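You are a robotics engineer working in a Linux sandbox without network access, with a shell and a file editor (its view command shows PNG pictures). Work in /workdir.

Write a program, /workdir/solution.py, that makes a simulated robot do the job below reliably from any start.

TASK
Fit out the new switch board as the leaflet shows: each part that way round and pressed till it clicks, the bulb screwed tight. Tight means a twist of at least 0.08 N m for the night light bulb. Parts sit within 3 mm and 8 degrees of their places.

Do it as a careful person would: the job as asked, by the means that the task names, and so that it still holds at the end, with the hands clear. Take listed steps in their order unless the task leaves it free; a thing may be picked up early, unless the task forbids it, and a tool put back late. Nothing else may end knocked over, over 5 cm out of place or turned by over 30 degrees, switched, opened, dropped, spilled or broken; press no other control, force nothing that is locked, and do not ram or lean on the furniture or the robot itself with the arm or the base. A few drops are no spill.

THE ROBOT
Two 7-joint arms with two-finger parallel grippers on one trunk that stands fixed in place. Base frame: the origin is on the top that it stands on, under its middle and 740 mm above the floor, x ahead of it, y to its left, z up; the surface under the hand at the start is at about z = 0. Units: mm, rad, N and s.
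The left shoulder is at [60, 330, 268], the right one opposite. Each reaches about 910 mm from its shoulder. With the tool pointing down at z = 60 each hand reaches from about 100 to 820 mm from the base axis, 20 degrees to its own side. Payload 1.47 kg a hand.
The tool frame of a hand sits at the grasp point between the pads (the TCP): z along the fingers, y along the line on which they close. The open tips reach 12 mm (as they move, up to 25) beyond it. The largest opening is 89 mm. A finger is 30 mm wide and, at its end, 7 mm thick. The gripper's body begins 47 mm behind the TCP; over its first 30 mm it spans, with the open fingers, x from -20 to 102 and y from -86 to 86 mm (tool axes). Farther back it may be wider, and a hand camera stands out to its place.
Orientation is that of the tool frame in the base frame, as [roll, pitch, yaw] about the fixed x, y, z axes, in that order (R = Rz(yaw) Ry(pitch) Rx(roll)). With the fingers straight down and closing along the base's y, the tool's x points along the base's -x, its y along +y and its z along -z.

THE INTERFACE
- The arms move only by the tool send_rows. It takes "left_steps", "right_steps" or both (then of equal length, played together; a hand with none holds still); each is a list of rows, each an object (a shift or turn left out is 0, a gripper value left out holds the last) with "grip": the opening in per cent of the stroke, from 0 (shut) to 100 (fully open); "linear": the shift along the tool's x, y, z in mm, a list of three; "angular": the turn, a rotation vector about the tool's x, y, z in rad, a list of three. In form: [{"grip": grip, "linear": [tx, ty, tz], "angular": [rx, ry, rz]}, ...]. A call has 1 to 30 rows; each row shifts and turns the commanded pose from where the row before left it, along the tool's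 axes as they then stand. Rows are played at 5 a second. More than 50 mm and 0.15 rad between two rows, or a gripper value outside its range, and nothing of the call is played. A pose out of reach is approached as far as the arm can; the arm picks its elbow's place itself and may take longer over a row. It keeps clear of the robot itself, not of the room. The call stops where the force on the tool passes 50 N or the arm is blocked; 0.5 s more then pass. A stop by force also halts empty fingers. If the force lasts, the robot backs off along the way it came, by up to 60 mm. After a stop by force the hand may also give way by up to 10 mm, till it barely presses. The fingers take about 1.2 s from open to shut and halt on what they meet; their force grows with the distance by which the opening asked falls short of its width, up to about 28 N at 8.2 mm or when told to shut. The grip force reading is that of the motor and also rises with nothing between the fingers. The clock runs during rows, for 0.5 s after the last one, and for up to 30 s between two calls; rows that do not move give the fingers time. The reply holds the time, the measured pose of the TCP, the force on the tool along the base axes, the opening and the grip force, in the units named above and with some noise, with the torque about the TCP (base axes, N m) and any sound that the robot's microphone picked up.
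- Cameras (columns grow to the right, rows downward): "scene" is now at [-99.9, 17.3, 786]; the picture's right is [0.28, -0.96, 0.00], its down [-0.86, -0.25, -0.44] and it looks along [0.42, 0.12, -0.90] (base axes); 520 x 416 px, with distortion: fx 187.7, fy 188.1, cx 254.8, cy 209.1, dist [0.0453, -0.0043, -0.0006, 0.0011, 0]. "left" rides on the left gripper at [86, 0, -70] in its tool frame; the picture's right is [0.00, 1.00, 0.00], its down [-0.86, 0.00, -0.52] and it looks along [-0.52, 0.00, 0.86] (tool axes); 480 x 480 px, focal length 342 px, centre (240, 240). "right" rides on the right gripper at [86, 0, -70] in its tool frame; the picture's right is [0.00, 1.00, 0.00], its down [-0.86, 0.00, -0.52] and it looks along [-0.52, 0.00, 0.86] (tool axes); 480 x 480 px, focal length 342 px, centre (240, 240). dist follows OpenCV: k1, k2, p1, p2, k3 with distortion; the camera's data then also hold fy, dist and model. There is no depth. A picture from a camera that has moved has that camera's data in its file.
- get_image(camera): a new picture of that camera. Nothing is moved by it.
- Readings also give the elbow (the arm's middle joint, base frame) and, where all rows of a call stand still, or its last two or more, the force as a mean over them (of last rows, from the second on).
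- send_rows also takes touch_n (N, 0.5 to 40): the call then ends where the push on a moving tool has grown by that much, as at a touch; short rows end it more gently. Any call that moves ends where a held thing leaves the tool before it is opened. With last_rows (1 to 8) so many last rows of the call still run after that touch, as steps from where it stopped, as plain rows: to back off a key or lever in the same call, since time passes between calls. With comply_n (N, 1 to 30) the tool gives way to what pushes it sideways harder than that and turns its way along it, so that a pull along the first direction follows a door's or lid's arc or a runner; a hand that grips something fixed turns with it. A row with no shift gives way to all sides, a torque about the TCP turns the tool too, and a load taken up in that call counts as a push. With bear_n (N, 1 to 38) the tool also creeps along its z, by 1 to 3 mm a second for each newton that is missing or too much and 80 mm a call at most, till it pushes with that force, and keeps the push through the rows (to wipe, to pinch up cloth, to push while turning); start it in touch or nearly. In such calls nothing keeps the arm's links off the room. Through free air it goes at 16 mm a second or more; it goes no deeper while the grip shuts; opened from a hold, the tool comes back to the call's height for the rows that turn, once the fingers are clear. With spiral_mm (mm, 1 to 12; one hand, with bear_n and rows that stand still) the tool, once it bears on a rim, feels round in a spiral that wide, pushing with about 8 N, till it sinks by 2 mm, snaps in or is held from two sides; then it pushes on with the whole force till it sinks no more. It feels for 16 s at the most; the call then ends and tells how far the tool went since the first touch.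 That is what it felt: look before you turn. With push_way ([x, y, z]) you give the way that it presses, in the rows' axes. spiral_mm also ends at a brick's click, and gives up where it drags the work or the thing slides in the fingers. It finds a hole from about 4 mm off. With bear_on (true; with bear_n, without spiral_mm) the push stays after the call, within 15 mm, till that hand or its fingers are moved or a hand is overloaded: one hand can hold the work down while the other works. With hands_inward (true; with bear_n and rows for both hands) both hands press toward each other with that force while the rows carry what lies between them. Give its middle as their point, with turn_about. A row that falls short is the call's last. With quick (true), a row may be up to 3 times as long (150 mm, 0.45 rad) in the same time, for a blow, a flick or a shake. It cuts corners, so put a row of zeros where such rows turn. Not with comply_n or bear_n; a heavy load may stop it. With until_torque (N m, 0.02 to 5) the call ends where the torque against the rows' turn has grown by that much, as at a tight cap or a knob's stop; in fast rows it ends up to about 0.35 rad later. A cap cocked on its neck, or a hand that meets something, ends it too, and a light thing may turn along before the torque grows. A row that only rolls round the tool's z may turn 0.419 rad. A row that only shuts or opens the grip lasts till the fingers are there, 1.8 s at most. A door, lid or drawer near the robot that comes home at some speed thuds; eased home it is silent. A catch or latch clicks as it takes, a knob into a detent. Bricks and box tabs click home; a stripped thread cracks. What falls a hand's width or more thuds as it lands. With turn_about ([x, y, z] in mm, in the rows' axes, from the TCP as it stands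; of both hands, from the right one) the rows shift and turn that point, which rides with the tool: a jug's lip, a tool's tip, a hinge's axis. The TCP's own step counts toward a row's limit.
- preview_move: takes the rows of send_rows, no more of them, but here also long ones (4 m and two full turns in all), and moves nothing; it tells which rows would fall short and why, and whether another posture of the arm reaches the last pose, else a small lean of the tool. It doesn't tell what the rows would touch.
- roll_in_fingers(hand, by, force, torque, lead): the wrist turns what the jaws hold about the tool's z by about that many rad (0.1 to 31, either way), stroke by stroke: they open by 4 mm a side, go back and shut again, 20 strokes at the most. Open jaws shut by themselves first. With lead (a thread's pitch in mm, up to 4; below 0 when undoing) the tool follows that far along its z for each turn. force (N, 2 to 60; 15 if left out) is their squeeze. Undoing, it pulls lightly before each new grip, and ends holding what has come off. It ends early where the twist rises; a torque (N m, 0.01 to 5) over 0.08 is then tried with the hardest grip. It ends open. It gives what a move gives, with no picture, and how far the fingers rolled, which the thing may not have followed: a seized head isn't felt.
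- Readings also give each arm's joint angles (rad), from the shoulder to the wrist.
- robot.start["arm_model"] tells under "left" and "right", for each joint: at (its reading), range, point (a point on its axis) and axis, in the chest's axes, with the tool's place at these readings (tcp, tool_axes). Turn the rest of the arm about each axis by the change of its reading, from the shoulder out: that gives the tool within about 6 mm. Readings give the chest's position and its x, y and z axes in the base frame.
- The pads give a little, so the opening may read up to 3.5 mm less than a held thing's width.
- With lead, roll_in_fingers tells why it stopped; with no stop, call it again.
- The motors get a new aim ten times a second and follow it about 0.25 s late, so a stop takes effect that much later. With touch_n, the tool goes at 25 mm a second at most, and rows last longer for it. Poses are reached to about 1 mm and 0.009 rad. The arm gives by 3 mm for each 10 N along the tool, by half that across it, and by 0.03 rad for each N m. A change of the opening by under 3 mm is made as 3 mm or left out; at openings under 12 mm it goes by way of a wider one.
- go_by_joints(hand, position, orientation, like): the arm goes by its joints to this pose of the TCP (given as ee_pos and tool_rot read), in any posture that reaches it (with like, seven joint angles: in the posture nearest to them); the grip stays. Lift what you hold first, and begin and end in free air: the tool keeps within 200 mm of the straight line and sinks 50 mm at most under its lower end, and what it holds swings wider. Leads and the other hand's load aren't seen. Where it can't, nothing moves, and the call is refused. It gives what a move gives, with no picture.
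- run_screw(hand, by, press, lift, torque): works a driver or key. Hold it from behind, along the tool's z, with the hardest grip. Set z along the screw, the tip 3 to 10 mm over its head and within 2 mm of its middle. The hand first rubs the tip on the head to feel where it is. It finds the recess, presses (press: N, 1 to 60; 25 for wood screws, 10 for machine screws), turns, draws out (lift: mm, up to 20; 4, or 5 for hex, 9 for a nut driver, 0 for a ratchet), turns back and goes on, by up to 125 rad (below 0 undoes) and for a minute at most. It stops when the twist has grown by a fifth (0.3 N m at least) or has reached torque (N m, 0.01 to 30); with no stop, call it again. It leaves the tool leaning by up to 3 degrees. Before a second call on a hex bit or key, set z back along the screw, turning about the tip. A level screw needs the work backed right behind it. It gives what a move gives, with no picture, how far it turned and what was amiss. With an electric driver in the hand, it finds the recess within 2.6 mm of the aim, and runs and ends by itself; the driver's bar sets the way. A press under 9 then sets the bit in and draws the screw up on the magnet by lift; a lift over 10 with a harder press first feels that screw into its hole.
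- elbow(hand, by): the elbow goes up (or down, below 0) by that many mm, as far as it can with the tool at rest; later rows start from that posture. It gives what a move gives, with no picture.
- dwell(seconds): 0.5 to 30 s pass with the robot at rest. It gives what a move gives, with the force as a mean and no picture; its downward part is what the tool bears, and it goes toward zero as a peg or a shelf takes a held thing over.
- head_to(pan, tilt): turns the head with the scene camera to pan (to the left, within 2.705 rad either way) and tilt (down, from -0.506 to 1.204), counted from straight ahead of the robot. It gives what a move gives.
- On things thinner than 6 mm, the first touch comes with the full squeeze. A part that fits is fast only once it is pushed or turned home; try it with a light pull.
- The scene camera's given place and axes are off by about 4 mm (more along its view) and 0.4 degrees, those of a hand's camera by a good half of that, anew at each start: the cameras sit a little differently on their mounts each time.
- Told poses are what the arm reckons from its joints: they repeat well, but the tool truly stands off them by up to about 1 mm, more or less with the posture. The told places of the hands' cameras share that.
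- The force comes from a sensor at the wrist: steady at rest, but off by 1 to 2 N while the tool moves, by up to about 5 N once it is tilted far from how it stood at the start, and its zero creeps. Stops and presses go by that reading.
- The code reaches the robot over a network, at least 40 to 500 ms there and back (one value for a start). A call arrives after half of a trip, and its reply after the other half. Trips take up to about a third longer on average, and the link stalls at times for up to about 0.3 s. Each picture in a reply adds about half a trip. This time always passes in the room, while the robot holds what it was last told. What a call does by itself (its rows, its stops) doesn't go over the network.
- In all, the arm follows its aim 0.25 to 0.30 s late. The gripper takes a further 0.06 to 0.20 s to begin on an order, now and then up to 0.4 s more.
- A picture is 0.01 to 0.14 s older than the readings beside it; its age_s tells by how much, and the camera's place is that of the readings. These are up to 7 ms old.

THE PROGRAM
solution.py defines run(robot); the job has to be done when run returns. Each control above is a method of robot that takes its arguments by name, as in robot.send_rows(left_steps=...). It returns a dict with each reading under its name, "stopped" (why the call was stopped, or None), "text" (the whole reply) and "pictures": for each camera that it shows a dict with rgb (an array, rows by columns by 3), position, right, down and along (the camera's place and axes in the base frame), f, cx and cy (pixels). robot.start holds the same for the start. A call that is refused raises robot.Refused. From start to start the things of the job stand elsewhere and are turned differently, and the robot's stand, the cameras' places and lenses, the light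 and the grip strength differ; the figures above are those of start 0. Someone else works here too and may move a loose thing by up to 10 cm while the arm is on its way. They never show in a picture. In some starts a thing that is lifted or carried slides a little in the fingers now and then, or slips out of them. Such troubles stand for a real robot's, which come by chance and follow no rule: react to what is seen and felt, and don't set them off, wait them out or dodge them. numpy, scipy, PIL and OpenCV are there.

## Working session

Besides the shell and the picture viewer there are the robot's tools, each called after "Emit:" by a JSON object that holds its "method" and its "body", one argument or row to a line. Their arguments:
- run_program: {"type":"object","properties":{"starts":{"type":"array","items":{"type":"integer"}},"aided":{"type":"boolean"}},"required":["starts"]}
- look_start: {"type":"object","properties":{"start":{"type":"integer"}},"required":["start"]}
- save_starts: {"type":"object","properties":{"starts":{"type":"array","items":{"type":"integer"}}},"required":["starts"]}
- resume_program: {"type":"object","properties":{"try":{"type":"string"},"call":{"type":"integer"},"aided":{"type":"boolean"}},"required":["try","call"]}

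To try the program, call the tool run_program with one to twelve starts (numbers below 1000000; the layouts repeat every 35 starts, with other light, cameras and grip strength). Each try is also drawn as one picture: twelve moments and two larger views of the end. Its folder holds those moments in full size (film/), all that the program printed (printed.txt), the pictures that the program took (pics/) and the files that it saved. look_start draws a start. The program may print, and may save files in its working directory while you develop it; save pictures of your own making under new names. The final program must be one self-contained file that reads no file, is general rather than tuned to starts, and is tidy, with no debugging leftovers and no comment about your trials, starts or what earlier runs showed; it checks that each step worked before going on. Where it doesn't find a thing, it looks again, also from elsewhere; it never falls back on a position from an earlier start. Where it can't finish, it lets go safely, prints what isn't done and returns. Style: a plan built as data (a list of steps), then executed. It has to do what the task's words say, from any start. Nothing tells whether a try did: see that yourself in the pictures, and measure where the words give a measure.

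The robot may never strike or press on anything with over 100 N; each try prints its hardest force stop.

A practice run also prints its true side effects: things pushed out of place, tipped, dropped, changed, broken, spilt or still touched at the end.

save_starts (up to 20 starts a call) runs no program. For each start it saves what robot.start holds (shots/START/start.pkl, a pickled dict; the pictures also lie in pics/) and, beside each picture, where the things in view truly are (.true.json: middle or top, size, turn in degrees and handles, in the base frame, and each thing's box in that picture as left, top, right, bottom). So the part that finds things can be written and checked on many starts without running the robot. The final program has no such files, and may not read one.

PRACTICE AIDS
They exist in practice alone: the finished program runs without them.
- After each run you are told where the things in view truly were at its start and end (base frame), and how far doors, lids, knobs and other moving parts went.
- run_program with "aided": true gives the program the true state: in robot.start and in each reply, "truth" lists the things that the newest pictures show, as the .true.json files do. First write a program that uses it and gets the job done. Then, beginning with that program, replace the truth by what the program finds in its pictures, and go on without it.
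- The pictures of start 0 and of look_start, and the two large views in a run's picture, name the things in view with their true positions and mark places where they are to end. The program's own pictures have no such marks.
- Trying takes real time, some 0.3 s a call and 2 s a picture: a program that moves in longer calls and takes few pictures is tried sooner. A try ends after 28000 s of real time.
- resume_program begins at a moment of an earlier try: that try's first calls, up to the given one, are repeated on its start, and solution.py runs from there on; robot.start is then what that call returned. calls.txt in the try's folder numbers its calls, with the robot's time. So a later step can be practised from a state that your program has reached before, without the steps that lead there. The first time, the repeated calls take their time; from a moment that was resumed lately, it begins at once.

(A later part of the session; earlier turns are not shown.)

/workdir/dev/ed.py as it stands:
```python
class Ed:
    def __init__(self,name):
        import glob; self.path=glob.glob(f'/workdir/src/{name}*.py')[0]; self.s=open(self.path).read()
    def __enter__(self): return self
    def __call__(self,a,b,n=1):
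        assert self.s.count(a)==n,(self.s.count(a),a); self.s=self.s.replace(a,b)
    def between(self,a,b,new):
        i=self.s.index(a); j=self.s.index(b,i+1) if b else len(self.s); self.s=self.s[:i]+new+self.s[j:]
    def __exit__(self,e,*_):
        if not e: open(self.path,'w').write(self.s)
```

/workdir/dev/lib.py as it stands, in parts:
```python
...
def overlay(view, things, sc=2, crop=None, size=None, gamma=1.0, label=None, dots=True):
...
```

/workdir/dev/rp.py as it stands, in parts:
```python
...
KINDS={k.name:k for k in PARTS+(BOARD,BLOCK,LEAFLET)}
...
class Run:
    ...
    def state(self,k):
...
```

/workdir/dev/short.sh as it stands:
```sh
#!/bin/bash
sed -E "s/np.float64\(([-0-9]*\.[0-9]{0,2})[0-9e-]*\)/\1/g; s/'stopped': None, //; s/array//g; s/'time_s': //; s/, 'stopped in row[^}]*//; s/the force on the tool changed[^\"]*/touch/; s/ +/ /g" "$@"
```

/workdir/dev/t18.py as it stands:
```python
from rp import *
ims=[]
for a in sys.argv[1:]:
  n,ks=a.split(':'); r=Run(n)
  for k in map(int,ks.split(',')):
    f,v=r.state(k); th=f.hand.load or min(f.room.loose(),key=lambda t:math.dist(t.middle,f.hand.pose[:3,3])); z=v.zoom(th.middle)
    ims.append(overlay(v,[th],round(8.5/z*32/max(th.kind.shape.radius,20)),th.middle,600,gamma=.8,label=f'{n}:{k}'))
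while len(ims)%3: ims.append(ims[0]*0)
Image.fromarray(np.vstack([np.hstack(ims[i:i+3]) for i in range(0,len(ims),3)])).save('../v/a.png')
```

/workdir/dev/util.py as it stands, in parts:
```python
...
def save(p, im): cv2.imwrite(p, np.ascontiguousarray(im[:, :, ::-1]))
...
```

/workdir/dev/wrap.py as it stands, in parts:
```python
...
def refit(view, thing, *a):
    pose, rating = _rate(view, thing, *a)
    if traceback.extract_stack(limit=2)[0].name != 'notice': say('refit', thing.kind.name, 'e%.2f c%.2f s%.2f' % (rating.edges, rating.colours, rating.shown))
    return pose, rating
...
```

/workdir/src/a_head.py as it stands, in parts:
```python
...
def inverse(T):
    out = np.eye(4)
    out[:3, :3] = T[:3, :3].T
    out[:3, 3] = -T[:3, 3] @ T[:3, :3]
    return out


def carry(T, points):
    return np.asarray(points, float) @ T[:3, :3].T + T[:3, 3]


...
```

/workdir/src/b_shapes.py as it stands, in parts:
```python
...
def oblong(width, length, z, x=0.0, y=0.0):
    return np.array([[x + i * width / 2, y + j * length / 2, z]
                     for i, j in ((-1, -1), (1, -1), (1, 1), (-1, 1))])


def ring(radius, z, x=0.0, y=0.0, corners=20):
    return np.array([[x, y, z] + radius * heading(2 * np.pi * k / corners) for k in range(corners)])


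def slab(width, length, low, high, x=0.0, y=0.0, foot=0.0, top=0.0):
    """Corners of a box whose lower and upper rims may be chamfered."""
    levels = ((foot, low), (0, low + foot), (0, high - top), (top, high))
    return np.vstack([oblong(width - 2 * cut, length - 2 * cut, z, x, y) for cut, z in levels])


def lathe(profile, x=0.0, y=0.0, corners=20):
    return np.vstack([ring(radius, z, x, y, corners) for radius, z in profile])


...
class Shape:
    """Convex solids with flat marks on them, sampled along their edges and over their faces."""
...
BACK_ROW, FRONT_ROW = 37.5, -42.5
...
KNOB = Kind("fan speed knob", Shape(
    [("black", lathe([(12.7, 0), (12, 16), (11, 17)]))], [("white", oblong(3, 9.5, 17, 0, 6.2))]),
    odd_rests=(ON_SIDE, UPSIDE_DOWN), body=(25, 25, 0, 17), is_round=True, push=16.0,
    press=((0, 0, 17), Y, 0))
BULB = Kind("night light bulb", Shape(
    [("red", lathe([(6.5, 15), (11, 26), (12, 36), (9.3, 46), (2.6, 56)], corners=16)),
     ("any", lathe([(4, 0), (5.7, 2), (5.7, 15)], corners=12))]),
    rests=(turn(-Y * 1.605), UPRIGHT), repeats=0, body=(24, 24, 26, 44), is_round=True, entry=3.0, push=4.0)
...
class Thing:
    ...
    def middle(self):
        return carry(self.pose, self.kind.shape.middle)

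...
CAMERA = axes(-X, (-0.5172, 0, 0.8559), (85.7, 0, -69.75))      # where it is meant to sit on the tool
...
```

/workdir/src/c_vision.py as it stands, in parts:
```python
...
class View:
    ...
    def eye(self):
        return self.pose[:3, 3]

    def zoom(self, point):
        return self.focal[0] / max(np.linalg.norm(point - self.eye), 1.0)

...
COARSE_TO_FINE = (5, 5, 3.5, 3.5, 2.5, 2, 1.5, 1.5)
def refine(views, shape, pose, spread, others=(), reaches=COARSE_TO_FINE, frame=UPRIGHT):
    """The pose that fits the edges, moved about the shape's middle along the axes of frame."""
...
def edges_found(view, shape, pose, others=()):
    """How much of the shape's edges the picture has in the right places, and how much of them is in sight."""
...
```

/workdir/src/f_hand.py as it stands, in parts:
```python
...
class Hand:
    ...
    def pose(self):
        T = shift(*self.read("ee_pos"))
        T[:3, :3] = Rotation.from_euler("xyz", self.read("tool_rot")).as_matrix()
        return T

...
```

View /workdir/v/a.png

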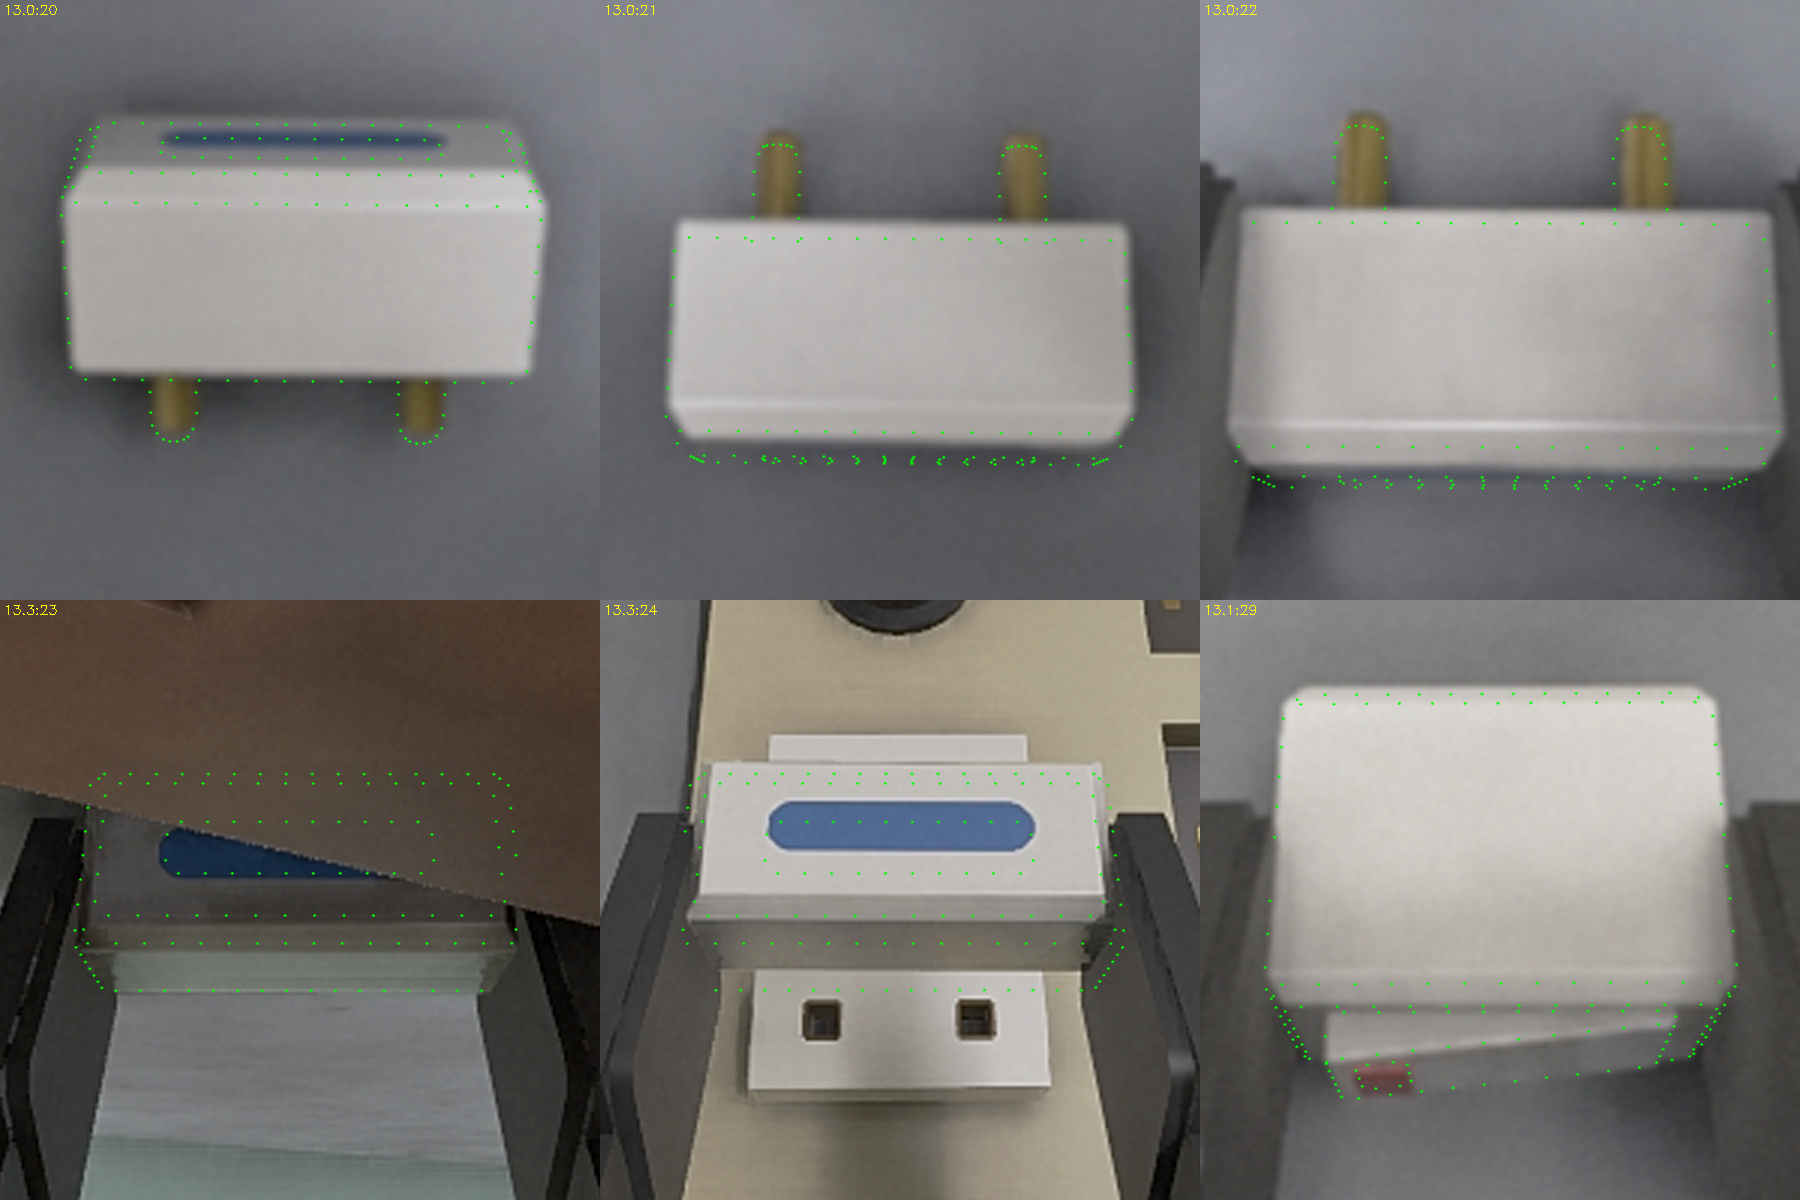

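```bash
cd /workdir/dev; cat > e1.py <<'EOF'
from ed import Ed
with Ed('b_') as e:
    e("levels = ((foot, low), (0, low + foot), (0, high - top), (top, high))","levels = ((foot, low), (0, low + foot), (0, high - 2 * top), (top, high))")
    e("slab(20, 48, 0, 22, top=2.3)","slab(20, 48, 0, 22, top=2)")
    e("slab(34, 56, 0, 38, foot=2, top=1.2)","slab(34, 56, 0, 38, foot=2, top=1.5)")
EOF
python3 e1.py; python3 t18.py 13.1:13,39,44,84,95,34; cat > t20.py <<'EOF'
from rp import *
for n in sys.argv[1:]:
    r=Run(n); prev=None; out=[]
    for k,e in enumerate(r.log):
        h=e['hands'].get(e['camera']); 
        if not h or h['load'] is None: prev=None; continue
        name,p,*_=e['things'][h['load']]; th=Thing(KINDS[name],p)
        t=min([t for t in e['truth'] if name in t['name']],key=lambda t:math.dist(t['centre'],th.middle))
        prev=0 if prev is None else prev+1
        if prev==1: out.append(f"{k+1}{name[:4]} {(t['centre']-th.middle).round().astype(int)} {t['tilt']}")
    print(n,*out,sep=' | ')
EOF
python3 t20.py 13.0 13.3
```

```text
13.0 | 15circ [-1 -1 -4] 2 | 23fuse [2 2 1] 0 | 32fuse [1 1 1] 0 | 88fuse [ 0 -1  0] 10 | 98fuse [-1 -1  0] 1
13.3 | 17circ [-1  0  1] 0 | 24fuse [-1 -1 -2] 2 | 30fuse [0 0 0] 0 | 123swit [-1  0  1] 1 | 129swit [1 0 2] 0 | 134sock [0 0 1] 0 | 139fan  [ 0 -1  1] 0 | 196fan  [ 2 -1 -1] 0 | 202nigh [ 0  0 -1] 0
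```

View /workdir/v/a.png

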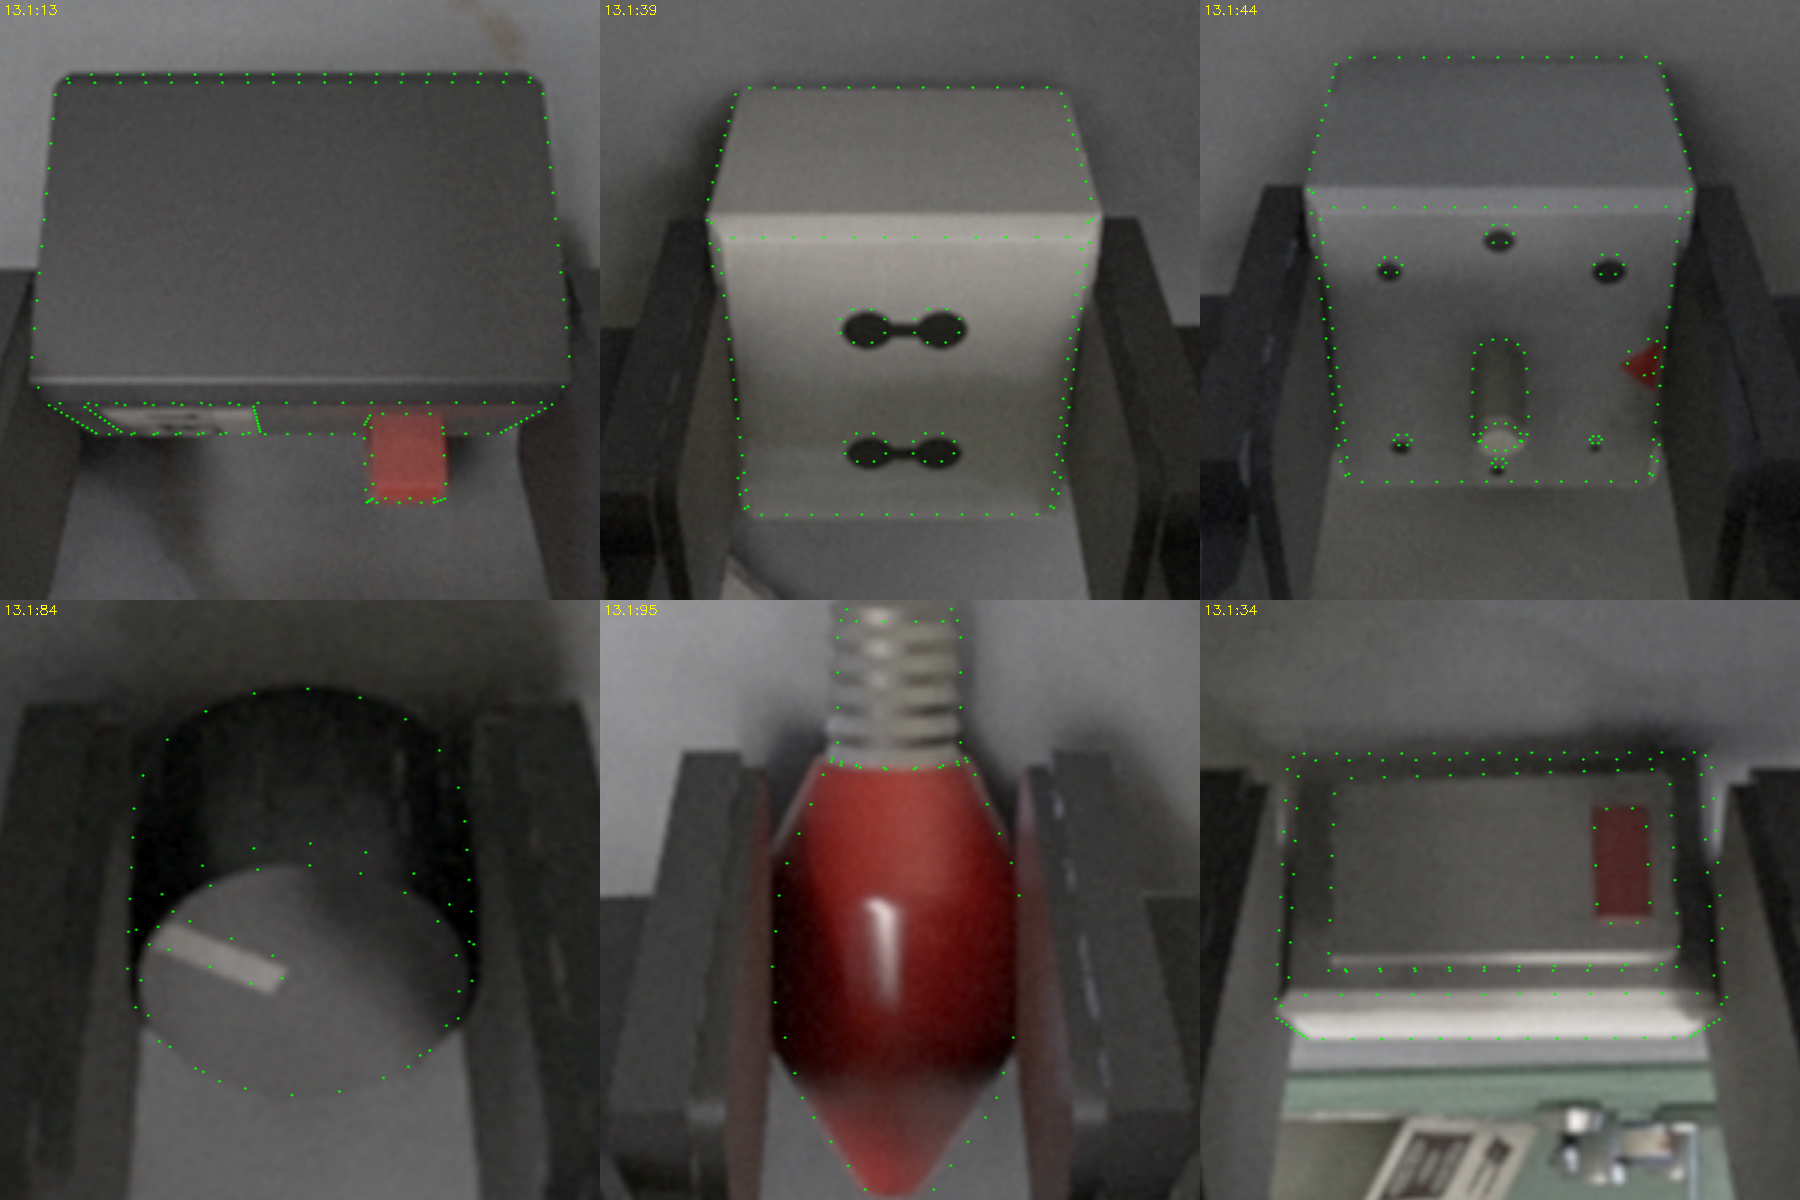

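```bash
cd /workdir; s(){ dev/short.sh | cut -c1-125; }; awk '/fit the face frame/{p=1} p' runs/013_start5/printed.txt | head -24 | s; echo; grep -B9 -h "^fit.*refused" runs/013_start[135]/printed.txt | s | sed 's/go_by_joints was.*//'; echo; grep -B14 "squarely" runs/013_start3/printed.txt | s; echo; grep -B3 -A2 "#342" runs/013_start0/printed.txt | dev/short.sh;  grep -B6 "no clear way" runs/013_start3/printed.txt | s
```

```text
===== fit the face frame
 >inspect face_frame@[156. -71.3 7.5] up[0.0, 0.0, 1.0] yaw-45 m0.86 z0.8
 >look_at [156. -71.3 7.5] 268.31
 #228 t418 l go_b [193.5 8.6 156.5] F [0.4 0.1 0. ] w 54.1 
 #229 t419 l go_b [182.2 -71.8 181.4] F [-0.1 0.1 -0.3] w 54.1 
 #230 t420 l send 1 {'grip': 100} [182.2 -71.7 181.3] F [-0.2 0.2 -0.3] w 88.7 
 #231 pic50 left cpu0
 refit face frame e0.85 c0.25 s1.00
 >notice
 <notice board [0. 0. 0.] [0. 0. 0.]deg
 - fan_speed_knob@[ 229.8 -102.8 8.5] up[0.0, 0.0, 1.0] yaw171 m0.93 z0.7
 + face_frame@[156.7 -72.9 7.5] up[0.0, 0.0, 1.0] yaw-45 m0.64 z1.3
 >look_at [182.9 -61.2 17. ] 185.00
 #232 t455 l go_b [191.8 -61. 115. ] F [-0.3 -0.1 -0.1] w 88.7 cpu65
 #233 pic51 left cpu0
 refit circuit breaker e0.17 c-0.38 s1.00
 >notice
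 <notice board [0. 0. 0.] [0. 0. 0.]deg
 + face_frame@[156.7 -72.5 7.5] up[0.0, 0.0, 1.0] yaw-45 m0.77 z1.6
 + fan_speed_knob@[ 230.3 -103.5 8.5] up[0.0, 0.0, 1.0] yaw174 m0.88 z1.6
 >look_at [139.1 -83.5 17. ] 185.00
 #234 t469 l go_b [133.2 -77.5 149.8] F [-0.2 0.1 -0.2] w 88.7 cpu11
 #235 t470 l go_b [133.1 -77.4 115. ] F [-0.1 0.2 -0.1] w 88.7 
 #236 pic52 left cpu0

 >inspect face_frame@[ 245. -146.8 7.5] up[0.0, 0.0, 1.0] yaw-105 m0.85 z0.8
 >look_at [ 245. -146.8 7.5] 268.31
 REFUSED go_by_joints 
 #202 t408 l go_b [387.8 153.7 143.9] F [ 0. -0.4 -1.6] w 53.8 
 REFUSED go_by_joints 
 #203 t410 l go_b [365.3 95. 161.3] F [-0.4 -0.2 -1.1] w 53.8 
 REFUSED go_by_joints 
 #204 t411 l go_b [330.8 64.1 161.8] F [-0.1 -0.5 -1.9] w 53.8 
 REFUSED go_by_joints 
fit the face frame: 
--
 >inspect switch_module@[249.7 269.3 12. ] up[1.0, 0.0, 0.0] yaw7 m0.79 z1.1
 >look_at [249.7 269.3 12. ] 185.00
 #359 t1259 l go_b [224.6 -32.3 114.5] F [ 0.4 0.6 -0.1] w 88.9 cpu5
 REFUSED go_by_joints 
 #360 t1262 l go_b [171.7 -22. 125.9] F [ 0.4 0.1 -0.1] w 88.9 
 REFUSED go_by_joints 
 REFUSED go_by_joints 
 #361 t1263 l go_b [169.7 -5.5 131.1] F [ 0.1 0. -0.3] w 88.9 
 REFUSED go_by_joints 
fit the left switch module: 
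--
===== fit the socket module
 >inspect socket_module@[479.2 167.2 15. ] up[0.0, 0.0, 1.0] yaw-165 m0.75 z1.1
 >look_at [479.2 167.2 15. ] 185.00
 REFUSED go_by_joints 
 #171 t324 l go_b [372.3 243.3 122.7] F [ 0.1 0. -0.1] w 54.1 
 REFUSED go_by_joints 
 #172 t326 l go_b [375.7 230.4 120.7] F [ 0.3 -0.1 0. ] w 54.1 
 REFUSED go_by_joints 
 REFUSED go_by_joints 
fit the socket module: 

 <inspect circuit_breaker@[452.3 371.3 17. ] up[1.0, 0.0, 0.0] yaw-129 m0.87 z1.8 
 >plan_move circuit_breaker@[452.3 371.3 17. ] up[1.0, 0.0, 0.0] yaw-129 m0.87 z1.8
 <plan_move Move left cost7.1 w56 open70/70 lean30/60 
 >pick circuit_breaker@[452.3 371.3 17. ] up[1.0, 0.0, 0.0] yaw-129 m0.87 z1.8 Move left cost7.1 w56 open70/70 lean30/60
 #21 t79 l go_b [466.5 360.6 101.9] F [0.1 0.4 0.4] w 88.9 cpu3
 >confirm circuit_breaker@[452.3 371.3 17. ] up[1.0, 0.0, 0.0] yaw-129 m0.87 z1.8
 #22 pic12 left cpu0
 refit circuit breaker e0.76 c0.52 s1.00
 <confirm circuit_breaker@[453.1 372.7 16.2] up[1.0, 0.0, 0.0] yaw-129 m0.87 z1.8
 #23 t81 l send 1 {'grip': 79} [466.1 360.2 101.5] F [-0.2 0.1 0.2] w 70.0 
 #24 t82 l send 1 [467. 361.4 90.9] F [-0.3 0. 0. ] w 70.0 
 #25 t85 l send 2 {'touch_n': 6.0} [466.8 361.3 38.6] F [-0.3 0.3 0.2] w 70.0 
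 #26 t87 l send 1 {'grip': 0} [466.9 361.3 38.6] F [-0.4 0.4 0.1] w 0.0 
 #27 t89 l send 1 {'grip': 79} [466.9 361.2 38.6] F [-0.3 0.3 0.2] w 69.5 
fit the circuit breaker: the fingers did not close squarely on the circuit breaker

 #339 t964 r send 2 [389.4 157.2 104.6] F [ 0.9 -0.9 0. ] w 0.0 
 #340 t966 r send 1 {'touch_n': 6.0} [390.6 157. 86.6] F [ 0.2 -1.8 4.6] w 0.0 
 #341 t968 r send 6 {'bear_n': 15, 'comply_n': 3} [391.8 158. 86.4] F [-0.4 -3.9 14.7] w 0.0 
 #342 t969 r send 6 {'bear_n': 24, 'comply_n': 3} [389.6 156. 82.6] F [ 0.2 -1.5 0.7] w 0.0 HEARD snap STOP stopped in row 6 (right hand): the force on the tool passed its limit 
 #343 t971 r send 3 [389.8 155.9 145.5] F [ 0.9 -1. -0.1] w 0.0 
 <press -1.31 
 >notice
 <notice board [ 6.8 -1.6 0. ] [ 0. 0. -0.]deg
 >look_at [774.9 143.4 15.6] 440.00
 >look_at [549.1 709.2 15.6] 440.00
 >inspect fan_speed_knob@[ 1.6 -57.5 8.5] up[0.0, 0.0, 1.0] yaw150 m0.60 z0.4
 >look_at [ 1.6 -57.5 8.5] 185.00
fit the right fuse carrier: there is no clear way for the left arm
```

```bash
cd /workdir/dev; cat > e1.py <<'EOF'
from ed import Ed
with Ed('b_') as e:
    e("BOARD_TOP = 20.0","BOARD_TOP = 22.0")
    e("[(19, 20), (19, 22)]","[(19, 22), (19, 24)]"); e("[(14, 22), (14, 38)]","[(14, 24), (14, 40)]")
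    e("BOARD_TOP, 34, x, BACK_ROW","BOARD_TOP, 36, x, BACK_ROW"); e("ring(6.3, 38,","ring(6.3, 40,"); e("oblong(6.4, 6.4, 34,","oblong(6.4, 6.4, 36,")
    e("lines = [(a, b, normal, normal) for","lines = [(a, b, normal, normal, False) for")
    e('''            normals = hull.equations[:, :3]
            for (i, k), j in np.ndenumerate(hull.neighbors):
                if i < j and normals[i] @ normals[j] < 0.9999:
                    lines.append((*hull.points[np.delete(hull.simplices[i], k)], normals[i], normals[j]))
''','''            normals, turned = hull.equations[:, :3], len(hull.points) > 16
            for (i, k), j in np.ndenumerate(hull.neighbors):
                if i < j and normals[i] @ normals[j] < 0.9999:
                    ends = hull.points[np.delete(hull.simplices[i], k)]
                    lines.append((*ends, normals[i], normals[j], turned and normals[i] @ normals[j] > 0.78))
''')
    e("for a, b, one, other in lines:","for a, b, *faces in lines:")
    e('''(point, way, length, one, other) for point in points]
        self.edge, self.way, self.length, self.one, self.other = map(np.array, zip(*samples))
        bend = np.sum(self.one * self.other, 1)
        self.drawn = bend > 0.99995
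        self.rounded = (bend > 0.78) & ~self.drawn
''','''(point, way, length, *faces) for point in points]
        self.edge, self.way, self.length, self.one, self.other, self.rounded = map(np.array, zip(*samples))
        self.drawn = np.sum(self.one * self.other, 1) > 0.99995
''')
    e("[(12.7, 0), (12, 16), (11, 17)]","[(12.5, 0), (12.5, 15), (11.5, 17)]")
    e("[(6.5, 15), (11, 26), (12, 36), (9.3, 46), (2.6, 56)]","[(7, 15), (12, 27), (12, 43), (2.6, 57)]")
EOF
python3 e1.py; cat > t21.py <<'EOF'
from rp import *
from scipy.optimize import minimize
data={}
for n in ('13.0','13.1','13.3','13.5'):
    r=Run(n); prev=None; zs=[]
    for k,e in enumerate(r.log):
        h=e['hands'].get(e['camera']); 
        if not h or h['load'] is None: prev=None; continue
        name,p,*_=e['things'][h['load']]; th=Thing(KINDS[name],p)
        prev=0 if prev is None else prev+1
        if prev==1:
            f,v=r.state(k+1); pose,ra=refit(v,f.room.board,f.room,3,(2,2,2,.003,.003,.006)); zs.append(pose[2,3])
        if prev==0 and th.kind in (KNOB,BULB):
            t=min([t for t in e['truth'] if name in t['name']],key=lambda t:math.dist(t['centre'],th.middle))
            data.setdefault(name,[]).append(([r.state(j)[1] for j in (k-1,k,k+1)],p,t))
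    print(n,np.array(zs))
ims=[]
for name,L in data.items():
    K=KINDS[name]
    for vs,p,t in L:
        p1=refine(vs[:2],K.shape,p,(2,2,2,0,0,.1)); p2=refine(vs[2:],K.shape,p,(.5,.5,.5,0,0,.01))
        print(name,Thing(K,p1).middle-t['centre'],Thing(K,p2).middle-t['centre'],t['size'])
    for v,pp in zip(vs,(p1,p1,p2)):
        th=Thing(K,pp); ims.append(overlay(v,[th],round(7/v.zoom(th.middle)*32/K.shape.radius),th.middle,500,gamma=.6))
Image.fromarray(np.vstack([np.hstack(ims[i:i+3]) for i in range(0,len(ims),3)])).save('../v/a.png')
EOF
python3 t21.py
```

```text
13.0 [-0.74 -1.25 -1.25 -0.7  -0.98]
13.1 [-0.83 -1.17 -0.46 -0.36 -0.65 -0.51 -0.69 -0.85 -0.42]
13.3 [-1.18 -0.22 -1.15 -1.02 -0.63 -0.91 -1.04 -1.96 -0.64]
13.5 [-0.72 -1.39 -1.12 -0.23 -0.44 -0.61 -0.72 -0.37 -1.42]
fan speed knob [ 0.17 -0.04 -1.38] [ 0.07  0.   -1.34] [26.0, 26.0, 17.0]
fan speed knob [-1.74  0.18 -0.36] [-1.61 -0.04 -0.85] [26.0, 26.0, 17.0]
fan speed knob [ 0.78 -0.   -0.65] [ 1.17 -0.3  -0.72] [26.0, 26.0, 17.0]
night light bulb [ 1.15  0.45 -1.32] [-0.01 -0.43  0.31] [24.0, 24.0, 56.0]
night light bulb [-0.26  0.39 -1.4 ] [-1.32  0.47 -0.06] [24.0, 24.0, 56.0]
night light bulb [-0.09 -1.26 -1.58] [ 0.46 -1.97 -0.32] [24.0, 24.0, 56.0]
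night light bulb [ 0.37 -0.47 -0.62] [ 0.58 -0.36 -0.04] [24.0, 24.0, 56.0]
```

View /workdir/v/a.png

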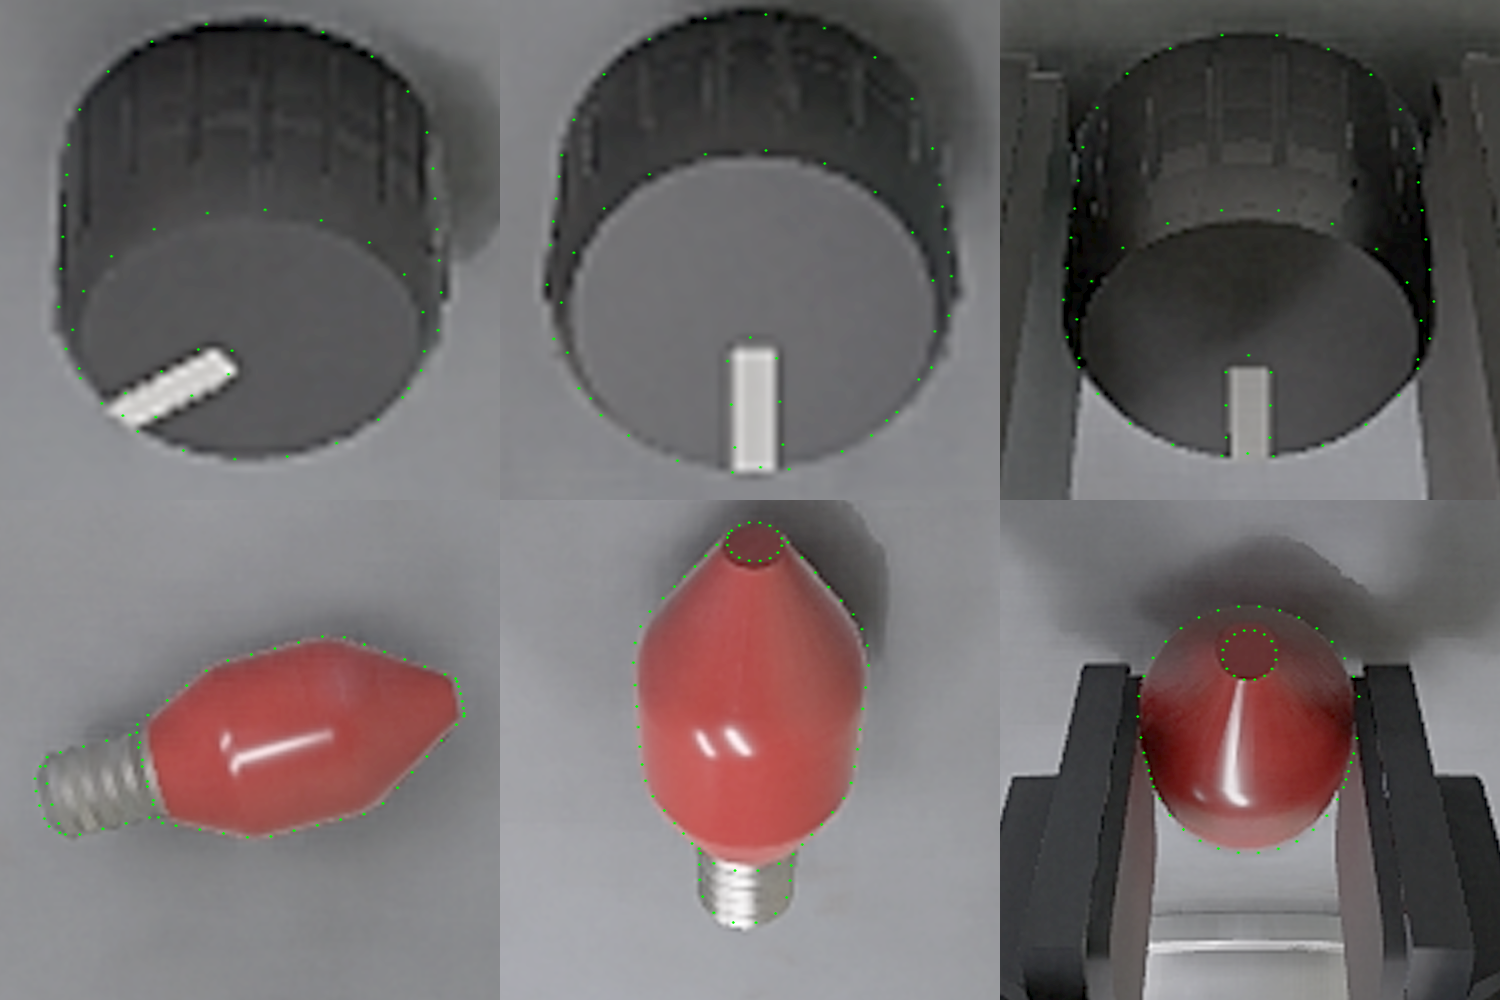

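```bash
cd /workdir/dev; cat > t21.py <<'EOF'
from rp import *
data={}
for n in ('13.0','13.1','13.3','13.5'):
    r=Run(n); prev=None; zs=[]
    for k,e in enumerate(r.log):
        h=e['hands'].get(e['camera']); 
        if not h or h['load'] is None: prev=None; continue
        name,p,*_=e['things'][h['load']]; th=Thing(KINDS[name],p)
        prev=0 if prev is None else prev+1
        if prev==0 and th.middle[2]<22:
            t=min([t for t in e['truth'] if name in t['name']],key=lambda t:math.dist(t['centre'],th.middle))
            vs=[r.state(j)[1] for j in (k-1,k,k+1)]
            for v in vs: v.colours=None
            data.setdefault(name,[]).append((vs,p,t))
M={'fan speed knob':(lambda a,b,c,d,e,f:Shape([("black", lathe([(a, 0), (a, b), (c, 17)]))], [("white", oblong(d, e, 17, 0, f))]),[12.7,14,11.2,3,9.5,6.7]),
'night light bulb':(lambda a,b,c,d,e,f,g:Shape([("red", lathe([(a, b), (12, c), (d, e), (f, 56)], corners=16)),("any", lathe([(4, 0), (g, 2), (g, b)], corners=12))]),[6.8,15,26,11.5,42,3,5.7]),
'fuse carrier':(lambda a,b,c,d:Shape([("white", slab(20, 48, 0, 22, top=2))]+ [("brass", lathe([(c, -12), (d, -10.5), (d, 0)], 0, y, 12)) for y in (-14, 14)],[("blue", oblong(a, b, 22))]),[6,29,1.7,2.6]),
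'circuit breaker':(lambda a,b,c,d,e,f,g:Shape([("black", slab(34, 56, 0, 38, foot=g, top=1.5)), ("red", slab(a, b, 38, 47, 0, c))],[("white", oblong(d, e, 38, 0, f))]),[12,8,-12,28,18,14,2]),
'switch module':(lambda a,b,c,d,e,f,g:Shape([("white", slab(24, 40, 0, 30, foot=2, top=1.5)),("white", np.vstack([oblong(a, b, 30), oblong(a, b, 0)+np.outer(f+g/10*oblong(a,b,0)[:,1],Z)]))],[("red", oblong(c, d, 0, 0, e)+np.outer(f+g/10*oblong(c,d,0,0,e)[:,1],Z))]),[17,30,10,4.5,10.5,32.5,1.0])}
A=[];b=[]
for name,L in data.items():
    K=KINDS[name]; S=K.shape
    def fitall(S,reaches=(2.5,2,1.5)):
        return [(refine(vs[:2],S,p[0],(2,2,2,0,0,.05),(),reaches),refine(vs[2:],S,p[1],(2,2,2,0,0,.01),(),reaches)) for (vs,_,t),p in zip(L,P)]
    def val(S): return np.mean([np.divide(*edges_found(v,S,q)) for (vs,_,t),p in zip(L,P) for v,q in zip(vs,(p[0],p[0],p[1]))])
    P=[(p,p) for _,p,_ in L]
    if name in M:
        mk,x=M[name]; x=np.array(x,float); P=fitall(S,COARSE_TO_FINE); v0=val(S)
        for st in (.6,.3,.3,.15):
            P=fitall(mk(*x),COARSE_TO_FINE)
            for i in range(len(x)): x=max((x+d*st*np.eye(len(x))[i] for d in (0,-1,1)),key=lambda x:val(mk(*x)))
        S=mk(*x); print(name,x,round(v0,3),round(val(S),3))
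    P=fitall(S,COARSE_TO_FINE); out=[]
    for (vs,_,t),p in zip(L,P):
        R=(vs[2].pose@inverse(CAMERA))[:3,:3]; e=[carry(q,S.middle)-t['centre'] for q in p]; out.append(np.r_[e[0]@R,e[1]@R]); A.append(np.c_[R,np.eye(3)]); b.append(e[1])
    print(name,len(out),'pair,A in tool',np.mean(out,0),np.std(out,0))
print(np.linalg.lstsq(np.vstack(A),np.hstack(b),rcond=None)[0])
EOF
python3 t21.py
```

```text
circuit breaker [ 10.65   7.85 -12.    26.65  18.    13.85   1.85] 0.722 0.752
circuit breaker 4 pair,A in tool [-0.07 -0.16  1.06  0.01  0.03  0.56] [0.42 0.32 0.46 0.38 0.28 0.4 ]
fuse carrier [ 6.   29.45  1.4   2.45] 0.735 0.74
fuse carrier 10 pair,A in tool [-0.7  -0.3   1.81 -0.52 -0.14  1.51] [2.1  0.51 1.78 0.8  0.41 0.76]
switch module [15.65 29.55 10.15  5.1  10.5  32.8   1.  ] 0.755 0.781
switch module 8 pair,A in tool [-0.25 -0.21  0.75  0.15 -0.09  0.8 ] [0.68 0.5  0.41 0.39 0.52 0.49]
socket module 3 pair,A in tool [-0.22  0.02  0.59 -0.1   0.22  0.52] [0.19 0.18 0.22 0.16 0.13 0.17]
fan speed module 3 pair,A in tool [0.27 0.05 1.06 0.01 0.02 1.19] [0.46 0.17 0.54 0.09 0.12 0.06]
fan speed knob [12.85 14.45 11.05  2.55  8.9   6.7 ] 0.761 0.865
fan speed knob 3 pair,A in tool [0.6  0.18 1.08 1.21 0.26 0.41] [0.35 0.34 0.46 0.16 0.2  0.42]
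night light bulb [ 6.95 15.75 26.   11.5  42.15  3.    6.  ] 0.762 0.814
night light bulb 4 pair,A in tool [ 0.35  0.03  0.4   1.08 -0.02 -0.21] [0.95 0.56 0.48 0.79 0.58 0.59]
[ 0.13 -0.03  0.63 -0.02 -0.05 -0.26]
```

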